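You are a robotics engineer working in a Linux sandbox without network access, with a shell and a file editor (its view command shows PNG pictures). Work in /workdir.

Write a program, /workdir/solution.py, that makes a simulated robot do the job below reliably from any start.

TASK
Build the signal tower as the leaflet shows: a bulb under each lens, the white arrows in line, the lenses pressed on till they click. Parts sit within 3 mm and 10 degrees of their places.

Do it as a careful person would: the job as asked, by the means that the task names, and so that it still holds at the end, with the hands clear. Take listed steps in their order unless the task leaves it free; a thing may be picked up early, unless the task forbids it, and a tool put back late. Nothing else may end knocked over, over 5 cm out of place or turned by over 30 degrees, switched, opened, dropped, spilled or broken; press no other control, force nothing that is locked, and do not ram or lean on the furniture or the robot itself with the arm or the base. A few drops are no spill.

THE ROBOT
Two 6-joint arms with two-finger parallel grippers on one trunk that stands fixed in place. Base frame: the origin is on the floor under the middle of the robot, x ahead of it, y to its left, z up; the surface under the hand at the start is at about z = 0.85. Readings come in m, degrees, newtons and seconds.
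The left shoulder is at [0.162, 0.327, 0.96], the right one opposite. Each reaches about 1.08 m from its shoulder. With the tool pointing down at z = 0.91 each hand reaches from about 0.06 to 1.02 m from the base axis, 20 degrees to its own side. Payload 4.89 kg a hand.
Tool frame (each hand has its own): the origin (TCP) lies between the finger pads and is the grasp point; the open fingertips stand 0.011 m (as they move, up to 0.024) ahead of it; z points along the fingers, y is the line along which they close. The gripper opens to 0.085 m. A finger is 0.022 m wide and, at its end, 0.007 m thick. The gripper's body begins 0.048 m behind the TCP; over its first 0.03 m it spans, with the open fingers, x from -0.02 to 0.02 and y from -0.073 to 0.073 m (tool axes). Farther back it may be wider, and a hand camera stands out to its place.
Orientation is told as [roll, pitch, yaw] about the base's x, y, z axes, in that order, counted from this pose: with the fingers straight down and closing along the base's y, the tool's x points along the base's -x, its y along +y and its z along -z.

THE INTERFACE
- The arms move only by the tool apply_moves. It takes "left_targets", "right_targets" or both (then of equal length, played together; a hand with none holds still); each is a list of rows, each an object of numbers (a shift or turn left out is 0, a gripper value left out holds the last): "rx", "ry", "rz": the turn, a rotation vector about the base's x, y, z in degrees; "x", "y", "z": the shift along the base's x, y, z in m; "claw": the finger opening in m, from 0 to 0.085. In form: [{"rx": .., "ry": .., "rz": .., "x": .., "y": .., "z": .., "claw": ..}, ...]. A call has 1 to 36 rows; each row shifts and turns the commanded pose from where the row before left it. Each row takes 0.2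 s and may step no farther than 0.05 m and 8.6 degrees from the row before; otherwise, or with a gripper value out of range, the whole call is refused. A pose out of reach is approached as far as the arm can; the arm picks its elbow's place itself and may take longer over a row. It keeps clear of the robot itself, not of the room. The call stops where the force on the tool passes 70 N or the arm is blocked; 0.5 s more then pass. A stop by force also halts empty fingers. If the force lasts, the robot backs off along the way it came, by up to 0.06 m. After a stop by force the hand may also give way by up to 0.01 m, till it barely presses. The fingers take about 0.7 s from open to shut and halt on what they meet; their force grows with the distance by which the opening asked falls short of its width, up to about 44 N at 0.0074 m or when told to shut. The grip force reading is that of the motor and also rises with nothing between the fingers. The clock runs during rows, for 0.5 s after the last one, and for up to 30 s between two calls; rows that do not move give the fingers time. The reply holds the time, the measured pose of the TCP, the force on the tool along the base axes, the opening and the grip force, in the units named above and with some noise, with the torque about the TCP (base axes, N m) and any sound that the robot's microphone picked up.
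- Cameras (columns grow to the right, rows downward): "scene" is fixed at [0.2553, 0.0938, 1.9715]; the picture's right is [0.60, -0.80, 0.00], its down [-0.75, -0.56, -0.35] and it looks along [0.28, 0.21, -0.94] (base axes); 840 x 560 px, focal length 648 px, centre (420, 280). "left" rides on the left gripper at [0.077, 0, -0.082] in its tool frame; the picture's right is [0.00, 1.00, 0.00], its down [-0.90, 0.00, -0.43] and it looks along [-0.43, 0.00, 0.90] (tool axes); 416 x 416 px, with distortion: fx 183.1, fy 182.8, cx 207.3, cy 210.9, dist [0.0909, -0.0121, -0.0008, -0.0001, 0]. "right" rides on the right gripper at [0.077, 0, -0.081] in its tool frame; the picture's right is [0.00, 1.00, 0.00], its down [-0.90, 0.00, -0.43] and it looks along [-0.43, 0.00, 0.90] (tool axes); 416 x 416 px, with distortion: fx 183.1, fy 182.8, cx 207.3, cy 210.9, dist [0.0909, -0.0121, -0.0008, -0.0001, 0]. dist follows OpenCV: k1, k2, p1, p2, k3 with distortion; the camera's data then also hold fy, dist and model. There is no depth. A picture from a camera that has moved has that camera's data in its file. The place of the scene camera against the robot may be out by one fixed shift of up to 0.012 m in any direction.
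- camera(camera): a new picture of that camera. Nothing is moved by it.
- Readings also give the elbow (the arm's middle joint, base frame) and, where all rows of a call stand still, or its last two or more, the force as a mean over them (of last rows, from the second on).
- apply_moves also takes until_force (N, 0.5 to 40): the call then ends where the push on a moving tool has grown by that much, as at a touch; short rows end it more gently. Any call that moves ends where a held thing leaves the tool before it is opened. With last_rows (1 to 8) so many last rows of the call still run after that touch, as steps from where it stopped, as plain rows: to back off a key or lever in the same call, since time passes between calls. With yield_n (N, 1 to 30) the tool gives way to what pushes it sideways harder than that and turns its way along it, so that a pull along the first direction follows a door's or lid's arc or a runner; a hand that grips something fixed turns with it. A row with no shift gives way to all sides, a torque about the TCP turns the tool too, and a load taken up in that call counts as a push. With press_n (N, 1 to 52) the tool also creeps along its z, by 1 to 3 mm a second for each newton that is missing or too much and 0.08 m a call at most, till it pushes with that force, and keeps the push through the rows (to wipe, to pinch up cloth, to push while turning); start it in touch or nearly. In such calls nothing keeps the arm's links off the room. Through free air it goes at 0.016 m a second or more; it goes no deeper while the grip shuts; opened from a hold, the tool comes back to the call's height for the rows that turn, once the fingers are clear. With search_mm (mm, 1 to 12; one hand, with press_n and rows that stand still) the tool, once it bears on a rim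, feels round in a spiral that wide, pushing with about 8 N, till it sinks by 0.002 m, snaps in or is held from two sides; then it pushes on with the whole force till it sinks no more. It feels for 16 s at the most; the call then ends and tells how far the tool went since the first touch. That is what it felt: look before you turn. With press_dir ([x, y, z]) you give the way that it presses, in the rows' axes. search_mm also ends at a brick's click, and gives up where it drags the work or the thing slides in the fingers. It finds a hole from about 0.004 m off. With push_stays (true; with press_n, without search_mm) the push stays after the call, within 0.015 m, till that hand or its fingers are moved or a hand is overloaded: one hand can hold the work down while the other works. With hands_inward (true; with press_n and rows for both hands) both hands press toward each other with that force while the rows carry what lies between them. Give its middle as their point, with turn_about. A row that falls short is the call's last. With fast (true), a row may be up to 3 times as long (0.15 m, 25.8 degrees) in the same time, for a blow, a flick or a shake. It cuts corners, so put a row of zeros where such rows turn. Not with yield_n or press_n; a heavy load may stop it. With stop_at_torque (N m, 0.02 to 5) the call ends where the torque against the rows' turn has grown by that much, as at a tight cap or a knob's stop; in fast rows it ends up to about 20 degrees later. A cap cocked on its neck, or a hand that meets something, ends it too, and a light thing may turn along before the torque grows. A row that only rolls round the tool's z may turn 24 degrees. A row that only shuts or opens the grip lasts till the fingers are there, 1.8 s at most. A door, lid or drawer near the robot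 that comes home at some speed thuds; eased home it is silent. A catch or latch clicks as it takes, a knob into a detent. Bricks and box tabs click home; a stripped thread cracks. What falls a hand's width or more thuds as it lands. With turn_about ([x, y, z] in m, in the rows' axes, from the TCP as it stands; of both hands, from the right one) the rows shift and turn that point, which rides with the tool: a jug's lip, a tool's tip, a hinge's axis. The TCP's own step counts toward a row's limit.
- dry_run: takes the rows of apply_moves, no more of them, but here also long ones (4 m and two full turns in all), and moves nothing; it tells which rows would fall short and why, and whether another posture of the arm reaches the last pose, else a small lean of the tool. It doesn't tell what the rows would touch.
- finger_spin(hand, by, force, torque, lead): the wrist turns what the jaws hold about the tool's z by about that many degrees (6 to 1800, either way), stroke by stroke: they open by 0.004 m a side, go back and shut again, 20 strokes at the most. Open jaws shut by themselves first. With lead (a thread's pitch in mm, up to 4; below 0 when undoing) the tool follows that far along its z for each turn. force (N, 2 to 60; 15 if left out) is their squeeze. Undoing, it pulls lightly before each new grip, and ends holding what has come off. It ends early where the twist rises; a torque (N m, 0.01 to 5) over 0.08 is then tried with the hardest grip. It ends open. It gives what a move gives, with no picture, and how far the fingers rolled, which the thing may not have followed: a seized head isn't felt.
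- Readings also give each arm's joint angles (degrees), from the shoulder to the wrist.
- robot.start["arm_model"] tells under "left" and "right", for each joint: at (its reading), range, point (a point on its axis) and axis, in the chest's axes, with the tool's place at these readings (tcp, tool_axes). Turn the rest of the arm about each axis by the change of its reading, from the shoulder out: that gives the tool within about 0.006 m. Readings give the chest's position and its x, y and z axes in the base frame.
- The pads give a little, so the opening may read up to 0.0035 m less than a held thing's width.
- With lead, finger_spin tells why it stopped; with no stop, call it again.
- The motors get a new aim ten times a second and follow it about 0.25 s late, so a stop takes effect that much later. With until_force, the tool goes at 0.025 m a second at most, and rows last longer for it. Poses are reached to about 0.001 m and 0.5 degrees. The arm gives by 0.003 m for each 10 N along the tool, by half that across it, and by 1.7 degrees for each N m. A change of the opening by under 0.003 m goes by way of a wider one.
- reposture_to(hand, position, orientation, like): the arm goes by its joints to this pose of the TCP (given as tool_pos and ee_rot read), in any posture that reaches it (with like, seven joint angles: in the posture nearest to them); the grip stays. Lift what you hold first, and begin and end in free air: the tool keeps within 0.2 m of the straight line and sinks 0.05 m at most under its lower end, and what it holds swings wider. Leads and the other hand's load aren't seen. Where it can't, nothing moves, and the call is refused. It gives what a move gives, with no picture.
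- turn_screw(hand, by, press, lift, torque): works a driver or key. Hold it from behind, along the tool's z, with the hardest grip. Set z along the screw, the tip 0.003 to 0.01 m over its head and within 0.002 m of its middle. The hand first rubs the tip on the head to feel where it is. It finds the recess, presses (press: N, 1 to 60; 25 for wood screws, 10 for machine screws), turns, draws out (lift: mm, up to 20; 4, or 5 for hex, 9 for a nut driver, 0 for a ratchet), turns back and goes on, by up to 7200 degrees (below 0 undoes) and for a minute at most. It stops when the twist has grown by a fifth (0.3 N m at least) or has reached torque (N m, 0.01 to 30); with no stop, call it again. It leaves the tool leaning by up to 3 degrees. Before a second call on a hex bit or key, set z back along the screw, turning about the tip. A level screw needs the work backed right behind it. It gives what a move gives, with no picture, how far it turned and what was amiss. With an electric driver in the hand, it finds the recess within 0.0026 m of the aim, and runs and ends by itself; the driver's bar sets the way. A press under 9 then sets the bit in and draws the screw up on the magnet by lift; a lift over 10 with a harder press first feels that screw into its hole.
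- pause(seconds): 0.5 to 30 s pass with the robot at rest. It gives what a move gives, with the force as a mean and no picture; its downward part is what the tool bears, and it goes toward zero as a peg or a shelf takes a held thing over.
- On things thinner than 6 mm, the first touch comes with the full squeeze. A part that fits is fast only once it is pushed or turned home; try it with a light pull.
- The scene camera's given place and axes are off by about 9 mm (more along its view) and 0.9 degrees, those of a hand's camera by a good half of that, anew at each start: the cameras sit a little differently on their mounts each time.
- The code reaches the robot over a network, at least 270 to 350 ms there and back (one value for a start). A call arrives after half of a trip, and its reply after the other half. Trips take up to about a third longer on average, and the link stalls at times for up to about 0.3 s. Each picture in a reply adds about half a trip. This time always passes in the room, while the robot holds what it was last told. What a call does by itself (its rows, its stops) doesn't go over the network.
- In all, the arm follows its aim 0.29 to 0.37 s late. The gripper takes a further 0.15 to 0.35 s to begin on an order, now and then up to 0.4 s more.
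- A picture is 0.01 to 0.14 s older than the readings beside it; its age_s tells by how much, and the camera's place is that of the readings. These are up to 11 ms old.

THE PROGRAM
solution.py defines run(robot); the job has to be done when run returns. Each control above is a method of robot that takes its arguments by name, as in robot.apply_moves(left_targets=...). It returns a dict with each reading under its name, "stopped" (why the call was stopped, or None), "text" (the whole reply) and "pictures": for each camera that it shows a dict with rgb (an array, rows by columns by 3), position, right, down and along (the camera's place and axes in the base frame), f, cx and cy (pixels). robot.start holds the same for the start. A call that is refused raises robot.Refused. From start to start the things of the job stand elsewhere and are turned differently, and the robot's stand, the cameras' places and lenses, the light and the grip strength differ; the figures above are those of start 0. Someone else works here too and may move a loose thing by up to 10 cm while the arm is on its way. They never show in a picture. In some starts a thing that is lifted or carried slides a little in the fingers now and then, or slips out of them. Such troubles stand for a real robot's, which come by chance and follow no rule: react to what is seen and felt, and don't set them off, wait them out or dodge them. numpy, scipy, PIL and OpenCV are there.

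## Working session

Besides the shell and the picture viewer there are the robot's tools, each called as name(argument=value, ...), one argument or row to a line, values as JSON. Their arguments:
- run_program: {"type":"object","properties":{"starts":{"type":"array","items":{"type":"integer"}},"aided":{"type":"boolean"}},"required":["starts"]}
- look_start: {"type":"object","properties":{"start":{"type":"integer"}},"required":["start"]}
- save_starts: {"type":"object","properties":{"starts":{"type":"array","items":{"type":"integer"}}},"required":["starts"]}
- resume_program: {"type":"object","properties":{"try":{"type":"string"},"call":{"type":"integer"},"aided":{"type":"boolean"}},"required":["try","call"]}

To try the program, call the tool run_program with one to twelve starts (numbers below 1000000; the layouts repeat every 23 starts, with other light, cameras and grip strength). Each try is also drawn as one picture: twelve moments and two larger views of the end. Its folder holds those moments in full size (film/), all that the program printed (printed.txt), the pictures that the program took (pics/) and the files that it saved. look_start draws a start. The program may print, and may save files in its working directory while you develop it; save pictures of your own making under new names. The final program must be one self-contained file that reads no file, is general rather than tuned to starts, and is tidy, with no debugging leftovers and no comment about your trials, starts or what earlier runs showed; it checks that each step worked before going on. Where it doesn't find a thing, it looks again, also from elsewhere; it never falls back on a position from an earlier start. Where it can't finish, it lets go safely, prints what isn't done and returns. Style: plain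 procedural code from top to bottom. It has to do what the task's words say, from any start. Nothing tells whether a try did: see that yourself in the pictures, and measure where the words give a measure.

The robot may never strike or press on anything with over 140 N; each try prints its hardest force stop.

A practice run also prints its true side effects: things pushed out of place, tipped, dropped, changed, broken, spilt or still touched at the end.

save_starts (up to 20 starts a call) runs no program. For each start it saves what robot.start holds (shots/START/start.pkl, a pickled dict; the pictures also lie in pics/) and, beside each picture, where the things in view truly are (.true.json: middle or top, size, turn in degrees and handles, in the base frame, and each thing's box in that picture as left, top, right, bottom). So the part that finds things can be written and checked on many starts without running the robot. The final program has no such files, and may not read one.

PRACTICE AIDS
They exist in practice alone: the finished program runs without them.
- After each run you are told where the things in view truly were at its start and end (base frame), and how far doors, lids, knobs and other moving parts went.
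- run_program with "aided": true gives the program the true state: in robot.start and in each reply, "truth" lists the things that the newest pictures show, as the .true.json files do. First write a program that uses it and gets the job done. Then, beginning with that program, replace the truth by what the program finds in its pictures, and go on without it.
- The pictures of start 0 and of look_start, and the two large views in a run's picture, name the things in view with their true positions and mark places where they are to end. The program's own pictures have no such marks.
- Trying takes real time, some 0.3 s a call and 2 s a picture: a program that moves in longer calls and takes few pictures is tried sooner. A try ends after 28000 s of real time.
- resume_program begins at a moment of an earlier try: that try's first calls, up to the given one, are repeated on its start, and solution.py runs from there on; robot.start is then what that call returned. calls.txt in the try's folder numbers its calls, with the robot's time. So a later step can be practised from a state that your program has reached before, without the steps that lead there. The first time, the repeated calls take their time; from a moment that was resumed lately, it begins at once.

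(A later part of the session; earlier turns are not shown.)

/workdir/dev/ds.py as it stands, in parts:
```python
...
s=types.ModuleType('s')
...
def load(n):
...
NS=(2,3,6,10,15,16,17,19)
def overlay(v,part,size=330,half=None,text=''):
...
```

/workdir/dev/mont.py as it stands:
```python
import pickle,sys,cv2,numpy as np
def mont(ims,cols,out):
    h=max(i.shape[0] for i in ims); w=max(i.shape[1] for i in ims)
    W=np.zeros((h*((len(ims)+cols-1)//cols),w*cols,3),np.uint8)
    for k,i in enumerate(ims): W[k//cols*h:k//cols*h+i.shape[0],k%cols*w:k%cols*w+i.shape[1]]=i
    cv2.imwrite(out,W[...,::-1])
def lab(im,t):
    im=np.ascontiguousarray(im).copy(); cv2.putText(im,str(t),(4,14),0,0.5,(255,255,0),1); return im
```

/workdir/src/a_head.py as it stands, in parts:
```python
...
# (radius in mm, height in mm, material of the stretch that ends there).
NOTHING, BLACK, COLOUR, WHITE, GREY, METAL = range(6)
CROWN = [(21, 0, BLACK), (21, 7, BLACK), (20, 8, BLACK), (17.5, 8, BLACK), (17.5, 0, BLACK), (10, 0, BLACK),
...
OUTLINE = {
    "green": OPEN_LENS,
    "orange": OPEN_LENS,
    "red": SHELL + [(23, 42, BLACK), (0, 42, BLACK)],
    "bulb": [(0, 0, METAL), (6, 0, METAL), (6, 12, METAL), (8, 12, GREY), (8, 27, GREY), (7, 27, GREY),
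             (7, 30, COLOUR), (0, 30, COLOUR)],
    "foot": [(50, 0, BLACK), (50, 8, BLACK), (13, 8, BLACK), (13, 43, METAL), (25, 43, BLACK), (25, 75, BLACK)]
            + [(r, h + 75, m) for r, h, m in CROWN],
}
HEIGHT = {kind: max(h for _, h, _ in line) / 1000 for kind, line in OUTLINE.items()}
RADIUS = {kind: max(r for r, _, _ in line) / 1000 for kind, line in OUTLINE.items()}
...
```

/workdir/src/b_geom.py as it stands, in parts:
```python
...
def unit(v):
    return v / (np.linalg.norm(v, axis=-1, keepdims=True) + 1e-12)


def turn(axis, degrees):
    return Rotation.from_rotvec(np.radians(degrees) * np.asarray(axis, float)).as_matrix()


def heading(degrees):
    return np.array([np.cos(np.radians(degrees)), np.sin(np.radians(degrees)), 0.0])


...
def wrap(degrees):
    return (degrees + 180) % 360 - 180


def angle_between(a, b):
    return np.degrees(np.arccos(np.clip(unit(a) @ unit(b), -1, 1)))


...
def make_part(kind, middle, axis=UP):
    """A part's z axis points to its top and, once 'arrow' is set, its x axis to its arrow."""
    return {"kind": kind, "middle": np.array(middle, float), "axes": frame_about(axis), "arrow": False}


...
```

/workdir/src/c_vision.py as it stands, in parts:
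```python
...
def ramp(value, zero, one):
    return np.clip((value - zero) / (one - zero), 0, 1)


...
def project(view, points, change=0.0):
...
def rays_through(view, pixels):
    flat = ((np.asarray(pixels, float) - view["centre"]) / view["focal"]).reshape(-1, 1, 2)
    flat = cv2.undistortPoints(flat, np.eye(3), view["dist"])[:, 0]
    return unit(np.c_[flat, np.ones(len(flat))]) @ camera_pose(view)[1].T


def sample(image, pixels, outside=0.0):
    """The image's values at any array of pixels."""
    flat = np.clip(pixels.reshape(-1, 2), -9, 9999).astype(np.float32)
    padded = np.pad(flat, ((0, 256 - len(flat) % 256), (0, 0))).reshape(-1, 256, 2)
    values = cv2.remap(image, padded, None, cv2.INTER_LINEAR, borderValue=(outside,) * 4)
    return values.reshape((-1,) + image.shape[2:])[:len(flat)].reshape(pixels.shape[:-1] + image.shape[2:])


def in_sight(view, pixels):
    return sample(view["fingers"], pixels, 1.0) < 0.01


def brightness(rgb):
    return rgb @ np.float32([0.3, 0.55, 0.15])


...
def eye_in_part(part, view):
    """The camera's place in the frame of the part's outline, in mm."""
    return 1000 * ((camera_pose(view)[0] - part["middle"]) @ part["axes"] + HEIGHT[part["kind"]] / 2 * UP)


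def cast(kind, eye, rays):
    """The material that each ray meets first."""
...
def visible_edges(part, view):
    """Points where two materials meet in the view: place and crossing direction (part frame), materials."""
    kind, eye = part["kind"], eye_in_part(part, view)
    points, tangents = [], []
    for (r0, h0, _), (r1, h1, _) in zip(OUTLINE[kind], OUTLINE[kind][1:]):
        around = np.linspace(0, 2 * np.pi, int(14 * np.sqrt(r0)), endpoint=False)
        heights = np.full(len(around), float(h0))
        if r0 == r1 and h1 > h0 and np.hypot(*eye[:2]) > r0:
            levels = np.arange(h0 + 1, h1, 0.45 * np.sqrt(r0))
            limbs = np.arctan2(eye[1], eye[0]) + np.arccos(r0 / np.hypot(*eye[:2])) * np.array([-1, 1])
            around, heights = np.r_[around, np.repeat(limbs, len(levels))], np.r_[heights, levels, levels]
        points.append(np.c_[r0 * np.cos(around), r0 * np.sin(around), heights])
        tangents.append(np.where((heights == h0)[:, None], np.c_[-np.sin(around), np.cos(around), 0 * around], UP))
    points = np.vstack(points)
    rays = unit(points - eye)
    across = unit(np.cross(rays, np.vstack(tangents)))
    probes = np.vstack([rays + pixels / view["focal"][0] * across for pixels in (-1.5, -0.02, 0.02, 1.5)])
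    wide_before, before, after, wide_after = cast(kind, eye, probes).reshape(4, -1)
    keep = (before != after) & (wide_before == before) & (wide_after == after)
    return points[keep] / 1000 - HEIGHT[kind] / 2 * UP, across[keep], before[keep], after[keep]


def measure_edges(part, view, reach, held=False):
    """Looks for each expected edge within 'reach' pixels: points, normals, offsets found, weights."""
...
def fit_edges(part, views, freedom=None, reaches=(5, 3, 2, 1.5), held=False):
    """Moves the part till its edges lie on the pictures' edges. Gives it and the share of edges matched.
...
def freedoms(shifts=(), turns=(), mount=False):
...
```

View /workdir/v/a.png

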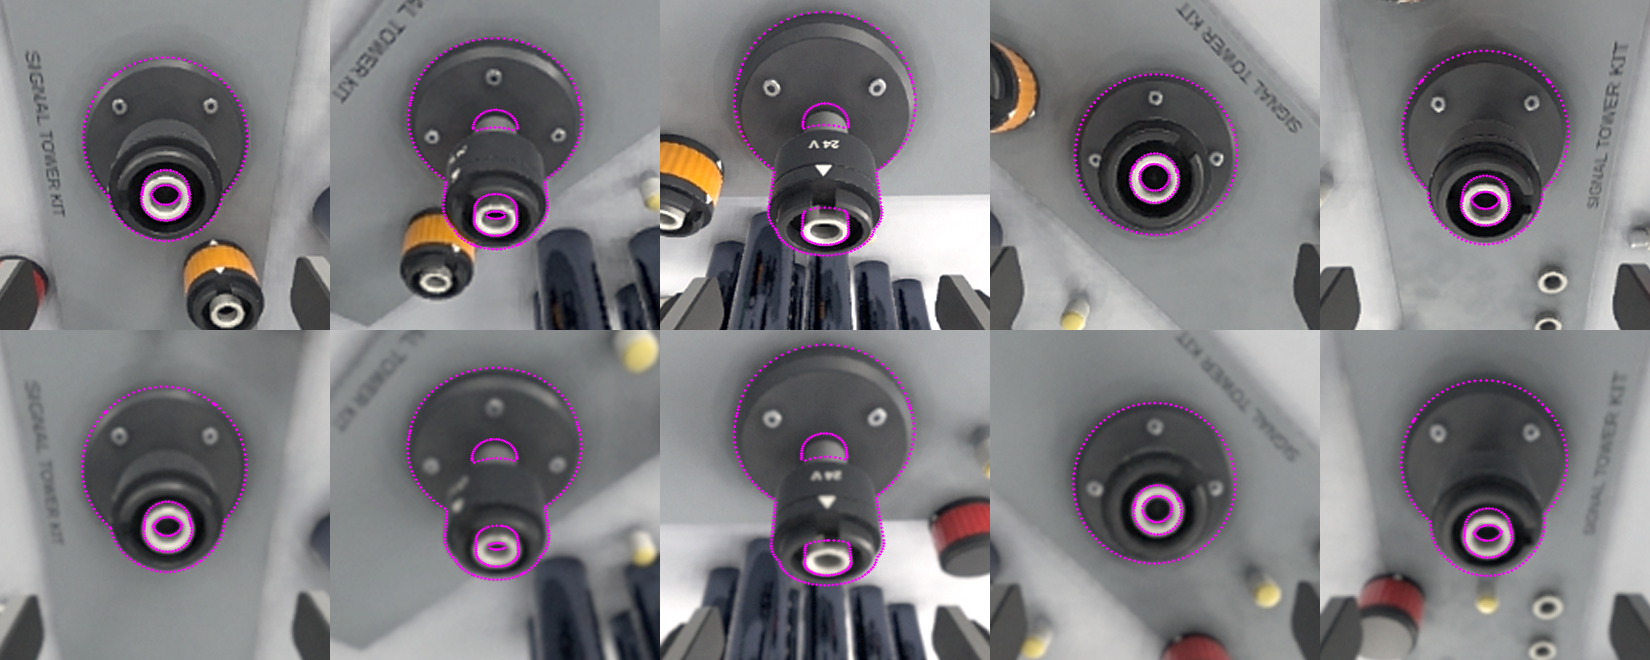

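```bash
cd /workdir; python3 - <<'E'
import re
p='src/a_head.py'; t=open(p).read()
t=t.replace("[(50, 0, BLACK), (50, 8, BLACK), (13, 8, BLACK), (13, 43, METAL), (25, 43, BLACK), (25, 75, BLACK)]\n            +","[(50, 0, BLACK), (50, 7, BLACK), (46.5, 10, BLACK), (12, 10, BLACK), (12, 43, METAL), (23, 43, BLACK),\n             (25, 46, BLACK), (25, 75, BLACK)] +")
open(p,'w').write(t)
E
cat > src/d_find.py <<'E'
# ---------------------------------------------------------------- finding things

def colour_map(view, kind):
    """How surely each pixel has the part's colour."""
    if kind not in view:
        hue, saturation, value = cv2.split(cv2.cvtColor(cv2.GaussianBlur(view["rgb"], (0, 0), 0.6), cv2.COLOR_RGB2HSV))
        low, high = HUES[kind]
        view[kind] = (ramp(np.abs(wrap(hue - (low + high) / 2)) - (high - low) / 2, 3, -1) * ramp(saturation, 0.13, 0.26)
                      * ramp(saturation * value, 0.04, 0.08)).astype(np.float32)
    return view[kind]


def likeness(part, view, places):
    """How much the view looks as if the part stood at each of the places (0 to 1), and whether it shows them."""
    kind, eye = part["kind"], eye_in_part(part, view)
    pixels, middle = project(view, places), project(view, part["middle"])
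    shown = in_sight(view, pixels)
    if not shown.any() or np.abs(middle - view["centre"]).max() > 1.2 * view["centre"].max():
        return np.zeros(len(places)), np.zeros(len(places), bool)
    corners = np.array(list(itertools.product((-1, 1), repeat=3))) * [RADIUS[kind], RADIUS[kind], HEIGHT[kind] / 2]
    half = int(min(90, np.abs(project(view, part["middle"] + corners @ part["axes"].T) - middle).max())) + 3
    patch = np.stack(np.meshgrid(*[np.arange(-half, half + 1)] * 2), axis=-1)
    material = cast(kind, eye, rays_through(view, middle + patch) @ part["axes"]).reshape(patch.shape[:2])
    window = cv2.dilate(np.float32(material != NOTHING), np.ones((3, 3)), iterations=2 + half // 15)
    shade = np.float32([0.65, 0.15, 0.4, 0.7, 0.7, 0.5])[material]
    shade = (shade - np.average(shade, weights=window)) * window
    coloured = np.float32(material == COLOUR)

    low = np.floor(pixels[shown].min(axis=0)) - 1
    size = np.ceil(pixels[shown].max(axis=0) - low).astype(int) + 2 + 2 * half

    def correlate(image, template):
        area = cv2.getRectSubPix(image, tuple(map(int, size)), tuple(low - half + (size - 1) / 2))
        return sample(cv2.matchTemplate(area, np.float32(template), cv2.TM_CCORR), pixels - low)

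    grey = np.minimum(brightness(view["rgb"]), 0.7)
    spread = correlate(grey ** 2, window) - correlate(grey, window) ** 2 / window.sum()
    score = correlate(grey, shade) / np.sqrt((np.abs(spread) + 0.002 * window.sum()) * np.sum(shade ** 2) + 1e-9)
    if kind != "foot":
        colour = colour_map(view, kind)
        overlap = 2 * correlate(colour, coloured) / (coloured.sum() + correlate(colour, window) + 2)
        score = overlap if kind == "bulb" else (score + overlap) / 2
    return score * shown, shown


E
cat > dev/t2.py <<'E'
from ds import *
from scipy.optimize import least_squares
ims=[];M={};acc={}
for n in NS:
    job,V,D=load(n); mo=job['mount'][job['hand']]; mo*=0
    vs=[v for v in V if v['tag'] in('foot','survey')]
    true=D['origin']+[0,0,0.012+0.0415]
    foot=s.make_part('foot',true+[0.003,-0.002,0]); t=time.time()
    obs=[]
    g=np.stack(np.meshgrid(*[np.arange(-.03,.03,.001)]*2),-1).reshape(-1,2)
    for v in vs:
        P=foot['middle']+g@v['given_axes'].T[:2]; sc,sh=s.likeness(foot,v,P); i=sc.argmax(); 
        if sc[i]>.5: obs.append((v,s.project(v,P[i])))
        print('%.2f'%sc[i],end=' ')
    x=least_squares(lambda x:np.concatenate([s.project(v,foot['middle']+x[:3]*[.02,.02,.003],x[3:]*([.004]*3+[.008]*3))-u for v,u in obs]+[x]),np.zeros(9),loss='soft_l1').x
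    foot['middle']+=x[:3]*[.02,.02,.003]; mo+=x[3:]*([.004]*3+[.008]*3)
    foot,m=s.fit_edges(foot,vs,s.freedoms(np.eye(3)*0.01,mount=True),reaches=(5,4,3,2,1.5,1.5))
    M[n]=mo.copy()
    print('\n',n,(foot['middle']-true)*1000,'%.2f'%m,mo[:3]*1000,np.degrees(mo[3:]),'%.1fs'%(time.time()-t))
    print('    per view',[np.round((s.fit_edges(foot,[v],s.freedoms(v['given_axes'].T*0.01),reaches=(2,1.5))[0]['middle']-foot['middle'])@v['given_axes']*1000,1).tolist() for v in vs])
    for v in vs[5:]:
        P,N,o,w=s.measure_edges(foot,v,2.5)
        X=foot['middle']+P@foot['axes'].T; u=s.project(v,X)
        dr=np.sum((s.project(v,X+1e-3*s.unit(P*[1,1,0])@foot['axes'].T)-u)*N,1); dh=np.sum((s.project(v,X+1e-3*s.UP)-u)*N,1)
        for p,a,b,oo,ww in zip(P,dr,dh,o,w):
            r=round(np.hypot(*p[:2])*1000,1);h=round(p[2]*1000+41.5,1)
            if not any(abs(r-x)<.01 and abs(h-y)<.01 for x,y,_ in s.OUTLINE['foot']): h='limb'
            if ww>.5: acc.setdefault((r,h),[]).append((a,b,oo))
    f0=vs[0]['focal'].copy(); out=[]
    for k in (.98,.99,1,1.01,1.02):
        for v in vs: v['focal']=f0*k
        mo[:]=M[n]; out.append(s.fit_edges(foot,vs,s.freedoms(np.eye(3)*0.01,mount=True),reaches=(3,2,1.5,1.5))[1])
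    print('    focal',np.array(out))
for k,a in acc.items():
    a=np.array(a); x=np.linalg.solve(a[:,:2].T@a[:,:2]+np.eye(2),a[:,:2].T@a[:,2]); print(*k,len(a),x,'%.2f'%np.std(a[:,2]-a[:,:2]@x))
pickle.dump(M,open('/workdir/dev/mounts.pkl','wb'))
E
python3 dev/t2.py
```

```text
0.63 0.73 0.65 0.54 0.62 0.70 0.66 0.49 0.67 0.65 
 2 [-0.41 -0.89  0.65] 0.73 [0.98 2.17 2.43] [0.23 0.16 0.6 ] 0.3s
    per view [[-1.3, -0.1, 2.5], [-0.1, 0.2, 1.4], [1.6, 0.3, 1.9], [0.2, 0.3, 0.1], [0.7, 0.2, -2.6], [0.1, -0.0, -0.7], [-0.1, -0.4, 1.0], [-0.2, -0.0, 0.3], [0.2, 0.3, -2.4], [0.1, -0.2, 0.1]]
    focal [0.66 0.69 0.73 0.74 0.71]
0.71 0.73 0.69 0.55 0.66 0.74 0.67 0.48 0.68 0.64 
 3 [-0.82  1.14  0.9 ] 0.69 [ 2.15 -1.89  2.28] [0.21 0.38 0.34] 0.3s
    per view [[-1.2, 0.1, 2.0], [0.0, -0.3, 0.3], [0.7, 0.3, 0.5], [0.8, 0.1, 1.3], [0.2, -0.0, -1.1], [0.0, -0.1, -0.0], [-0.0, -0.4, 1.6], [-0.1, -0.1, 0.2], [0.1, 0.2, -1.8], [0.0, -0.2, 0.5]]
    focal [0.62 0.66 0.69 0.7  0.68]
0.67 0.73 0.71 0.54 0.59 0.75 0.70 0.57 0.74 0.69 
 6 [-0.76 -1.26  1.39] 0.58 [ 2.86  1.99 -5.9 ] [ 0.04  0.33 -0.17] 0.3s
    per view [[-1.7, -0.3, 3.3], [-0.3, -0.4, -1.8], [2.5, 0.2, 5.2], [-0.3, -0.3, -2.4], [0.1, 0.1, -0.3], [-0.0, -0.1, -0.4], [-0.3, -0.3, 1.3], [0.0, -0.0, 0.2], [0.1, 0.4, -1.4], [0.2, -0.2, -0.4]]
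    focal [0.52 0.55 0.58 0.58 0.58]
0.72 0.75 0.73 0.58 0.59 0.77 0.71 0.53 0.74 0.71 
 10 [-0.06 -1.33  0.91] 0.55 [  0.15  -0.87 -11.8 ] [ 0.29 -0.28 -0.09] 0.3s
    per view [[-1.6, -0.3, 3.0], [0.2, -0.1, -2.9], [3.6, -0.1, 6.6], [1.2, -0.3, 3.3], [0.0, 0.3, -0.1], [-0.3, -0.1, -0.4], [-0.0, 0.2, 0.0], [0.1, -0.1, 0.2], [0.4, 0.2, -2.2], [-0.1, -0.1, -0.1]]
    focal [0.5  0.53 0.55 0.55 0.54]
0.72 0.75 0.61 0.60 0.55 0.76 0.70 0.57 0.73 0.72 
 15 [ 1.46 -0.72  0.61] 0.76 [-2.2   2.29 -3.22] [ 0.23  0.74 -0.11] 0.3s
    per view [[-1.5, 0.1, 2.3], [-0.0, 0.1, 1.2], [1.1, 0.3, 1.5], [0.6, -0.2, 0.1], [0.5, 0.3, -1.9], [-0.0, -0.1, -0.1], [-0.0, -0.2, 0.9], [-0.0, -0.0, 0.1], [0.2, 0.3, -2.6], [-0.0, -0.1, 0.4]]
    focal [0.7  0.74 0.77 0.77 0.75]
0.29 0.29 0.09 0.27 0.25 0.27 0.19 0.11 0.20 0.28 
 16 [ 3.81 -0.99  2.02] 0.06 [ 3.29  4.09 -2.41] [ 0.71 -1.03  0.96] 0.2s
    per view [[-1.4, 0.2, 1.4], [2.5, 2.5, 8.5], [0.3, 0.1, -2.6], [2.2, 1.0, 5.3], [-2.5, 0.5, 5.7], [-0.8, -1.1, 3.5], [-0.0, -0.4, 1.6], [-0.1, 0.1, 0.1], [-0.8, -1.1, -1.6], [-0.2, -0.1, 3.0]]
    focal [0.08 0.07 0.07 0.06 0.07]
0.75 0.74 0.67 0.63 0.62 0.76 0.68 0.51 0.66 0.66 
 17 [-0.19  1.81  1.06] 0.51 [-2.56 -2.07 -0.02] [-0.24  0.35  0.71] 0.3s
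    per view [[0.4, -0.4, -0.3], [0.2, -0.8, -3.0], [0.3, -0.4, -0.4], [1.2, -0.0, 3.1], [0.0, 0.4, -1.2], [0.0, -0.2, 0.8], [-0.1, 0.1, 0.5], [-0.1, -0.1, 0.2], [0.3, 0.2, -2.0], [-0.2, -0.2, 1.2]]
    focal [0.44 0.48 0.51 0.51 0.51]
0.30 0.76 0.65 0.62 0.33 0.78 0.71 0.58 0.73 0.70 
 19 [ 0.15  0.07 -0.07] 0.67 [-3.56  2.26 -4.39] [-0.53 -0.25  0.06] 0.3s
    per view [[2.6, -0.5, -4.1], [-0.0, -0.0, 1.3], [2.3, 0.4, 3.5], [0.5, 0.1, 1.5], [-0.0, -0.2, -0.1], [-0.1, 0.1, -1.1], [-0.1, -0.2, 0.7], [-0.1, -0.0, 0.2], [0.0, 0.0, -1.7], [0.1, -0.1, -0.1]]
    focal [0.61 0.64 0.67 0.66 0.65]
50.0 0.0 580 [-0.05  0.03] 0.43
50.0 limb 63 [0.18 0.  ] 0.41
50.0 7.0 1669 [-0.03  0.77] 0.77
25.0 75.0 514 [-0.28 -0.52] 0.43
21.0 82.0 376 [-0.28 -1.11] 0.49
10.0 75.0 485 [-0.54 -0.32] 0.86
10.0 limb 355 [ 0.06 -0.  ] 0.52
10.0 83.0 895 [ 0.24 -0.24] 0.28
6.5 83.0 330 [-0.16 -1.07] 0.29
6.5 75.0 398 [ 0.73 -0.76] 0.82
12.0 10.0 313 [-0.15  2.8 ] 0.27
12.0 limb 76 [ 0.36 -0.  ] 0.58
23.0 43.0 104 [-0.04  0.15] 0.20
25.0 46.0 18 [0.13 0.3 ] 0.21
25.0 limb 283 [-0.26  0.  ] 0.57
20.0 83.0 195 [ 0.15 -1.39] 0.75
17.5 83.0 21 [ 0.32 -0.51] 1.78
17.5 75.0 1 [0.08 0.08] 0.00
```

```bash
cd /workdir; python3 - <<'E'
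import re
p='src/a_head.py'; t=open(p).read()
a=t.index("NOTHING, BLACK"); b=t.index("HEIGHT = {kind")
t=t[:a]+'''NOTHING, BLACK, COLOUR, WHITE, GREY, SHADED = range(6)
CROWN = [(24.3, 0, BLACK), (20.8, 0, BLACK), (20.8, 6, BLACK), (19.8, 7, BLACK), (17, 7, BLACK), (17, 0, BLACK),
         (10.1, 0, BLACK), (10.1, 3, SHADED), (10.1, 7.9, WHITE), (7.5, 7.9, WHITE), (6.4, 7, WHITE),
         (6.4, 3, WHITE), (6.4, 0, SHADED), (0, 0, BLACK)]
SHELL = [(0, 37, BLACK), (21.5, 37, BLACK), (21.5, 33, BLACK), (21.5, 7, COLOUR), (21.5, 0, BLACK),
         (24.8, 0, BLACK), (24.8, 7, BLACK), (24.8, 33, COLOUR), (24.8, 39.5, BLACK)]
OPEN_LENS = SHELL + [(r, h + 40, m) for r, h, m in CROWN]
OUTLINE = {
    "green": OPEN_LENS,
    "orange": OPEN_LENS,
    "red": SHELL + [(22.5, 42, BLACK), (0, 42, BLACK)],
    "bulb": [(0, 0, GREY), (6, 0, GREY), (6, 12, GREY), (8, 12, GREY), (8, 27, GREY), (7, 27, GREY),
             (7, 30, COLOUR), (0, 30, COLOUR)],
    "foot": [(50, 0, BLACK), (50, 8, BLACK), (46, 12, BLACK), (12.5, 12, BLACK), (12.5, 43, GREY), (23, 43, BLACK),
             (24.8, 45.5, BLACK), (24.8, 74.5, BLACK)] + [(r, h + 75, m) for r, h, m in CROWN],
}
HUES = {"green": (95, 165), "orange": (20, 43), "red": (-22, 14), "bulb": (44, 70)}
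'''+t[b:]
open(p,'w').write(t)
p='src/c_vision.py'; t=open(p).read()
t=t.replace("(wide_after == after)\n","(wide_after == after) & (before != SHADED) & (after != SHADED)\n")
open(p,'w').write(t)
p='src/d_find.py'; t=open(p).read()
t=t.replace("0.7, 0.7, 0.5])","0.7, 0.55, 0.35])")
open(p,'w').write(t)
import pickle,numpy as np
f='runs/007_start16/log.pkl';D=pickle.load(open(f,'rb'))
print([t for e in D['log'] for t in e['truth'] if 'foot' in t['name']][:1])
D['origin']=np.array([0.8485,-0.1838,0.85]);pickle.dump(D,open(f,'wb'))
E
python3 dev/t2.py | grep -v -e per -e focal -e '^0\.'
cat > dev/t3.py <<'E'
from ds import *
ims=[];acc={};hs={}
for n in NS:
    job,V,D=load(n)
    for tag in dict.fromkeys(v['tag'] for v in V if v['target'] is not None):
        vs=[v for v in V if v['tag']==tag]; k=tag[:-1]
        T=[min((t for t in v['truth'] if t['name'].startswith(k)),key=lambda t:np.linalg.norm(t['centre']-v['target'])) for v in vs]
        t=T[-1]; vs=[v for v,tt in zip(vs,T) if np.linalg.norm(np.subtract(tt['centre'],t['centre']))<.003]
        axs=[s.turn(s.heading(a),t['tilt'])@s.UP for a in (range(0,360,30) if t['tilt']%180 else [0])]
        part,m=max((s.fit_edges(s.make_part(k,t['centre'],a),vs) for a in axs),key=lambda x:x[1])
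        print(n,tag,(part['middle']-t['centre'])*1000,'tilt %.1f/%d m %.2f'%(s.angle_between(part['axes'][:,2],s.UP),t['tilt'],m),np.array([s.likeness(part,v,part['middle'][None])[0][0] for v in vs]))
        if (n,tag) in((2,'bulb0'),(2,'bulb1'),(10,'red5'),(3,'green3'),(6,'bulb1'),(17,'bulb1'),(3,'red5'),(17,'orange4')): ims+=[overlay(v,part,250,text=f'{n} {tag}') for v in vs]
        for v in vs:
            P,N,o,w=s.measure_edges(part,v,3)
            X=part['middle']+P@part['axes'].T; u=s.project(v,X)
            dr=np.sum((s.project(v,X+1e-3*s.unit(P*[1,1,0])@part['axes'].T)-u)*N,1); dh=np.sum((s.project(v,X+1e-3*part['axes'][:,2])-u)*N,1)
            for p,a,b,oo,ww in zip(P,dr,dh,o,w):
                r=round(np.hypot(*p[:2])*1000,1);h=round(p[2]*1000+s.HEIGHT[k]*500,1)
                if not any(abs(r-x)<.01 and abs(h-y)<.01 for x,y,_ in s.OUTLINE[k]): h=-1
                if ww>.5: acc.setdefault((k.replace('orange','green'),h,r),[]).append((a,b,oo))
            px=np.stack(np.meshgrid(np.arange(130,290),np.arange(130,290)),-1)
            mk=cv2.erode(np.uint8(s.cast(k,s.eye_in_part(part,v),s.rays_through(v,px)@part['axes']).reshape(160,160)==s.COLOUR),np.ones((3,3)))>0
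            if mk.sum()>3:
                h=cv2.cvtColor(v['rgb'],cv2.COLOR_RGB2HSV)[130:290,130:290][mk]; h[:,0]=s.wrap(h[:,0]); hs.setdefault(k,[]).append(np.median(h,0))
for k,a in sorted(acc.items()):
    a=np.array(a); x=np.linalg.solve(a[:,:2].T@a[:,:2]+np.eye(2),a[:,:2].T@a[:,2])
    if len(a)>30: print(*k,len(a),x,'%.2f'%np.std(a[:,2]-a[:,:2]@x))
for k,a in hs.items(): print(k,*np.percentile(a,[0,5,50,95,100],axis=0).T)
mont(ims,7,'/workdir/v/a.png')
E
python3 dev/t3.py
```

```text
[{'name': 'tower foot', 'centre': [0.813, -0.148, 0.903], 'size': [0.1, 0.1, 0.083], 'yaw': -135.0, 'tilt': 0, 'foot_top_z': [0.862, 0.945]}]
 2 [-0.46 -0.9   1.03] 0.83 [1.1  2.32 2.46] [0.25 0.13 0.56] 0.3s
 3 [-0.87  1.15  1.16] 0.82 [ 2.16 -1.8   2.23] [0.21 0.37 0.33] 0.3s
 6 [-0.88 -1.39  1.22] 0.73 [ 2.92  1.77 -6.12] [-0.    0.32 -0.19] 0.3s
 10 [-0.21 -1.44  0.87] 0.69 [  0.09  -1.23 -12.14] [ 0.19 -0.27 -0.05] 0.3s
 15 [ 1.45 -0.74  0.98] 0.86 [-2.18  2.4  -3.03] [ 0.24  0.73 -0.11] 0.3s
 16 [ 0.52 -0.44  4.98] 0.08 [0.2  2.77 5.91] [ 0.39 -1.06 -1.94] 0.3s
 17 [-0.25  1.69  0.86] 0.64 [-2.49 -2.44 -0.19] [-0.32  0.32  0.71] 0.3s
 19 [0.03 0.08 0.25] 0.78 [-3.38  2.38 -4.5 ] [-0.52 -0.31  0.04] 0.3s
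50.0 0.0 565 [-0.05 -0.06] 0.35
50.0 limb 97 [0.09 0.  ] 0.38
50.0 8.0 1683 [-0.05 -0.05] 0.70
24.8 limb 919 [-0.1  -0.16] 0.38
20.8 limb 307 [-0.17 -0.22] 0.51
10.1 limb 1188 [ 0.11 -0.21] 0.39
10.1 78.0 60 [-0.03  0.12] 0.56
6.4 limb 353 [-0.1  -0.33] 0.32
12.5 12.0 352 [-0.45  0.81] 0.57
12.5 limb 60 [-0.1 -0. ] 0.51
19.8 limb 244 [ 1.51 -1.68] 0.95
23.0 43.0 69 [-0.17 -0.08] 0.71
7.5 limb 12 [-0.02  0.03] 0.10
10.1 75.0 9 [ 0.09 -0.  ] 0.34
6.4 75.0 3 [-0.1   0.04] 0.24
46.0 12.0 8 [-0.09 -0.82] 0.84
24.3 75.0 4 [-0.1  0.1] 0.50
2 bulb0 [ 1.06  0.83 -2.05] tilt 74.3/90 m 0.52 [0.72 0.81]
2 bulb1 [-0.57 -1.18  0.62] tilt 1.1/0 m 0.63 [0.86 0.85]
2 bulb2 [-0.08 -0.65 -1.6 ] tilt 3.6/0 m 0.54 [0.91 0.89]
2 green3 [-0.42 -0.86  0.97] tilt 0.1/0 m 0.78 [0.82 0.82 0.78]
2 orange4 [-0.43 -1.1   0.73] tilt 0.2/0 m 0.86 [0.72 0.82 0.82]
2 red5 [-0.4  -0.91  0.22] tilt 0.1/0 m 0.84 [0.86 0.86 0.77]
3 bulb0 [-1.26 -0.16  0.83] tilt 91.9/90 m 0.56 [0.05 0.78]
3 bulb1 [-0.84  1.1  -1.95] tilt 5.0/0 m 0.53 [0.86 0.92]
3 bulb2 [-0.95  1.22  0.83] tilt 0.5/0 m 0.58 [0.84 0.85]
3 green3 [-1.32  0.7   1.16] tilt 17.1/18 m 0.78 [0.83 0.8  0.73]
3 orange4 [-0.83  1.03  0.98] tilt 0.1/0 m 0.87 [0.79 0.79 0.82]
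3 red5 [-0.78  0.8   0.57] tilt 0.1/0 m 0.86 [0.9  0.86 0.82]
6 bulb0 [-0.58 -1.61 -1.99] tilt 3.6/0 m 0.47 [0.92 0.9 ]
6 bulb1 [-1.01 -2.06  0.16] tilt 91.2/90 m 0.53 [0.77 0.17]
6 bulb2 [-1.57 -1.59 -1.86] tilt 8.3/0 m 0.48 [0.9  0.88]
6 green3 [-0.82 -1.16  1.34] tilt 20.4/21 m 0.71 [0.81 0.52 0.7 ]
6 orange4 [-0.56 -1.8   0.7 ] tilt 0.2/0 m 0.96 [0.49 0.83 0.84]
6 red5 [-0.8  -1.59  0.24] tilt 0.3/0 m 0.78 [0.8  0.81 0.72]
10 bulb0 [-0.39 -2.2  -2.81] tilt 8.2/0 m 0.42 [0.91 0.88]
10 bulb1 [-0.18 -1.25 -0.25] tilt 0.9/0 m 0.54 [0.88 0.88]
10 bulb2 [-0.48 -1.33 -2.36] tilt 7.5/0 m 0.41 [0.88 0.88]
10 green3 [-0.13 -1.34  0.5 ] tilt 0.6/0 m 0.85 [0.83 0.85 0.85]
10 orange4 [-0.18 -1.61  0.51] tilt 0.2/0 m 0.90 [0.81 0.76 0.8 ]
10 red5 [-0.85 -1.64 -0.15] tilt 179.8/180 m 0.65 [0.78 0.77 0.76]
15 bulb0 [ 1.63 -1.78 -2.55] tilt 7.1/0 m 0.58 [0.89 0.86]
15 bulb1 [ 1.25 -1.29 -1.91] tilt 6.2/0 m 0.52 [0.9  0.92]
15 bulb2 [ 1.1  -0.82 -1.44] tilt 4.4/0 m 0.52 [0.91 0.92]
15 green3 [ 1.19 -0.92  0.79] tilt 0.1/0 m 0.88 [0.86 0.83 0.82]
15 orange4 [ 1.17 -0.65  0.96] tilt 0.2/0 m 0.90 [0.84 0.85 0.87]
15 red5 [ 1.34 -0.87  0.39] tilt 0.1/0 m 0.83 [0.9  0.86 0.85]
16 bulb0 [-1.59 -1.87  9.76] tilt 9.7/0 m 0.51 [0.76 0.76]
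16 bulb1 [0.44 2.01 3.01] tilt 2.3/0 m 0.35 [0.9  0.88]
16 bulb2 [-2.69 -0.87  5.37] tilt 5.8/0 m 0.34 [0.85 0.82]
16 green3 [-0.9  -1.75  3.86] tilt 11.2/0 m 0.18 [0.47 0.4 ]
16 orange4 [-2.68  0.76  5.19] tilt 13.5/16 m 0.35 [0.72 0.71 0.69]
16 red5 [0.39 0.26 4.94] tilt 8.9/0 m 0.23 [0.58 0.42 0.67]
17 bulb0 [-0.09  1.4  -2.02] tilt 4.4/0 m 0.46 [0.91 0.88]
17 bulb1 [ 0.82  0.39 -3.49] tilt 6.4/0 m 0.46 [0.86 0.82]
17 bulb2 [-0.4   1.61 -0.34] tilt 1.0/0 m 0.45 [0.9  0.85]
17 green3 [-0.48  1.66  0.66] tilt 0.2/0 m 0.80 [0.82 0.82 0.78]
17 orange4 [-0.3   1.51  0.44] tilt 0.3/0 m 0.90 [0.82 0.82 0.81]
17 red5 [-0.28  1.69  0.02] tilt 0.0/0 m 0.78 [0.81 0.79 0.8 ]
19 bulb0 [-0.64  0.03 -2.45] tilt 4.7/0 m 0.49 [0.91 0.92]
19 bulb1 [0.47 0.32 0.23] tilt 0.9/0 m 0.62 [0.9  0.85]
19 bulb2 [ 1.86 -0.48 -3.53] tilt 4.7/0 m 0.48 [0.85 0.88]
19 green3 [-0.4  -0.1   0.07] tilt 0.8/0 m 0.89 [0.87 0.78 0.84]
19 orange4 [-0.32  0.44  0.28] tilt 1.0/0 m 0.77 [0.76 0.76 0.81]
19 red5 [ 0.39  0.44 -0.16] tilt 179.3/180 m 0.66 [0.81 0.76 0.81]
bulb -1 6.0 280 [-0.03 -0.  ] 1.18
bulb -1 8.0 858 [-0.17  0.  ] 0.66
bulb 0.0 6.0 532 [0.45 1.25] 1.14
bulb 12.0 8.0 384 [-0.37  0.78] 0.79
bulb 27.0 7.0 621 [-0.89  0.02] 0.94
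bulb 30.0 7.0 814 [-0.91  0.04] 0.83
green -1 10.1 323 [-0.23 -0.  ] 0.84
green -1 24.8 798 [-0.06 -0.  ] 0.52
green 0.0 24.8 972 [0.01 0.02] 0.65
green 7.0 24.8 914 [-0.07  0.9 ] 0.51
green 33.0 24.8 1107 [-0.06 -0.28] 0.61
green 39.5 24.8 837 [-0.  -0.2] 0.56
green 43.0 10.1 74 [-0.63 -1.48] 0.96
green 46.0 20.8 579 [-0.21  0.13] 0.86
green 47.0 6.4 382 [0.07 0.11] 0.29
green 47.0 19.8 640 [-0.33 -0.08] 0.99
green 47.9 10.1 1077 [ 0.07 -0.06] 0.41
red -1 24.8 469 [-0.03  0.  ] 0.58
red 0.0 24.8 598 [-0.18 -0.01] 0.51
red 7.0 21.5 158 [0.16 0.6 ] 0.60
red 7.0 24.8 480 [-0.37  0.59] 0.46
red 33.0 21.5 71 [ 0.38 -1.86] 0.40
red 33.0 24.8 514 [-0.43 -0.66] 0.45
red 39.5 24.8 561 [-0.05 -0.5 ] 0.60
red 42.0 22.5 296 [-0.47  0.22] 0.38
bulb [45.98 46.86 47.96 48.61 48.65] [0.39 0.47 0.51 0.53 0.54] [0.77 0.94 1.12 1.48 1.72]
green [132.85 134.6  136.14 138.21 138.85] [0.18 0.26 0.58 0.72 0.78] [0.33 0.42 0.58 0.8  0.9 ]
orange [23.37 23.8  26.89 28.4  29.12] [0.57 0.58 0.71 0.81 0.83] [0.6  0.61 0.84 1.41 1.65]
red [-136.92   -3.45   -1.12   -0.73   -0.66] [0.05 0.44 0.63 0.87 0.94] [0.23 0.32 0.66 1.07 1.15]
```

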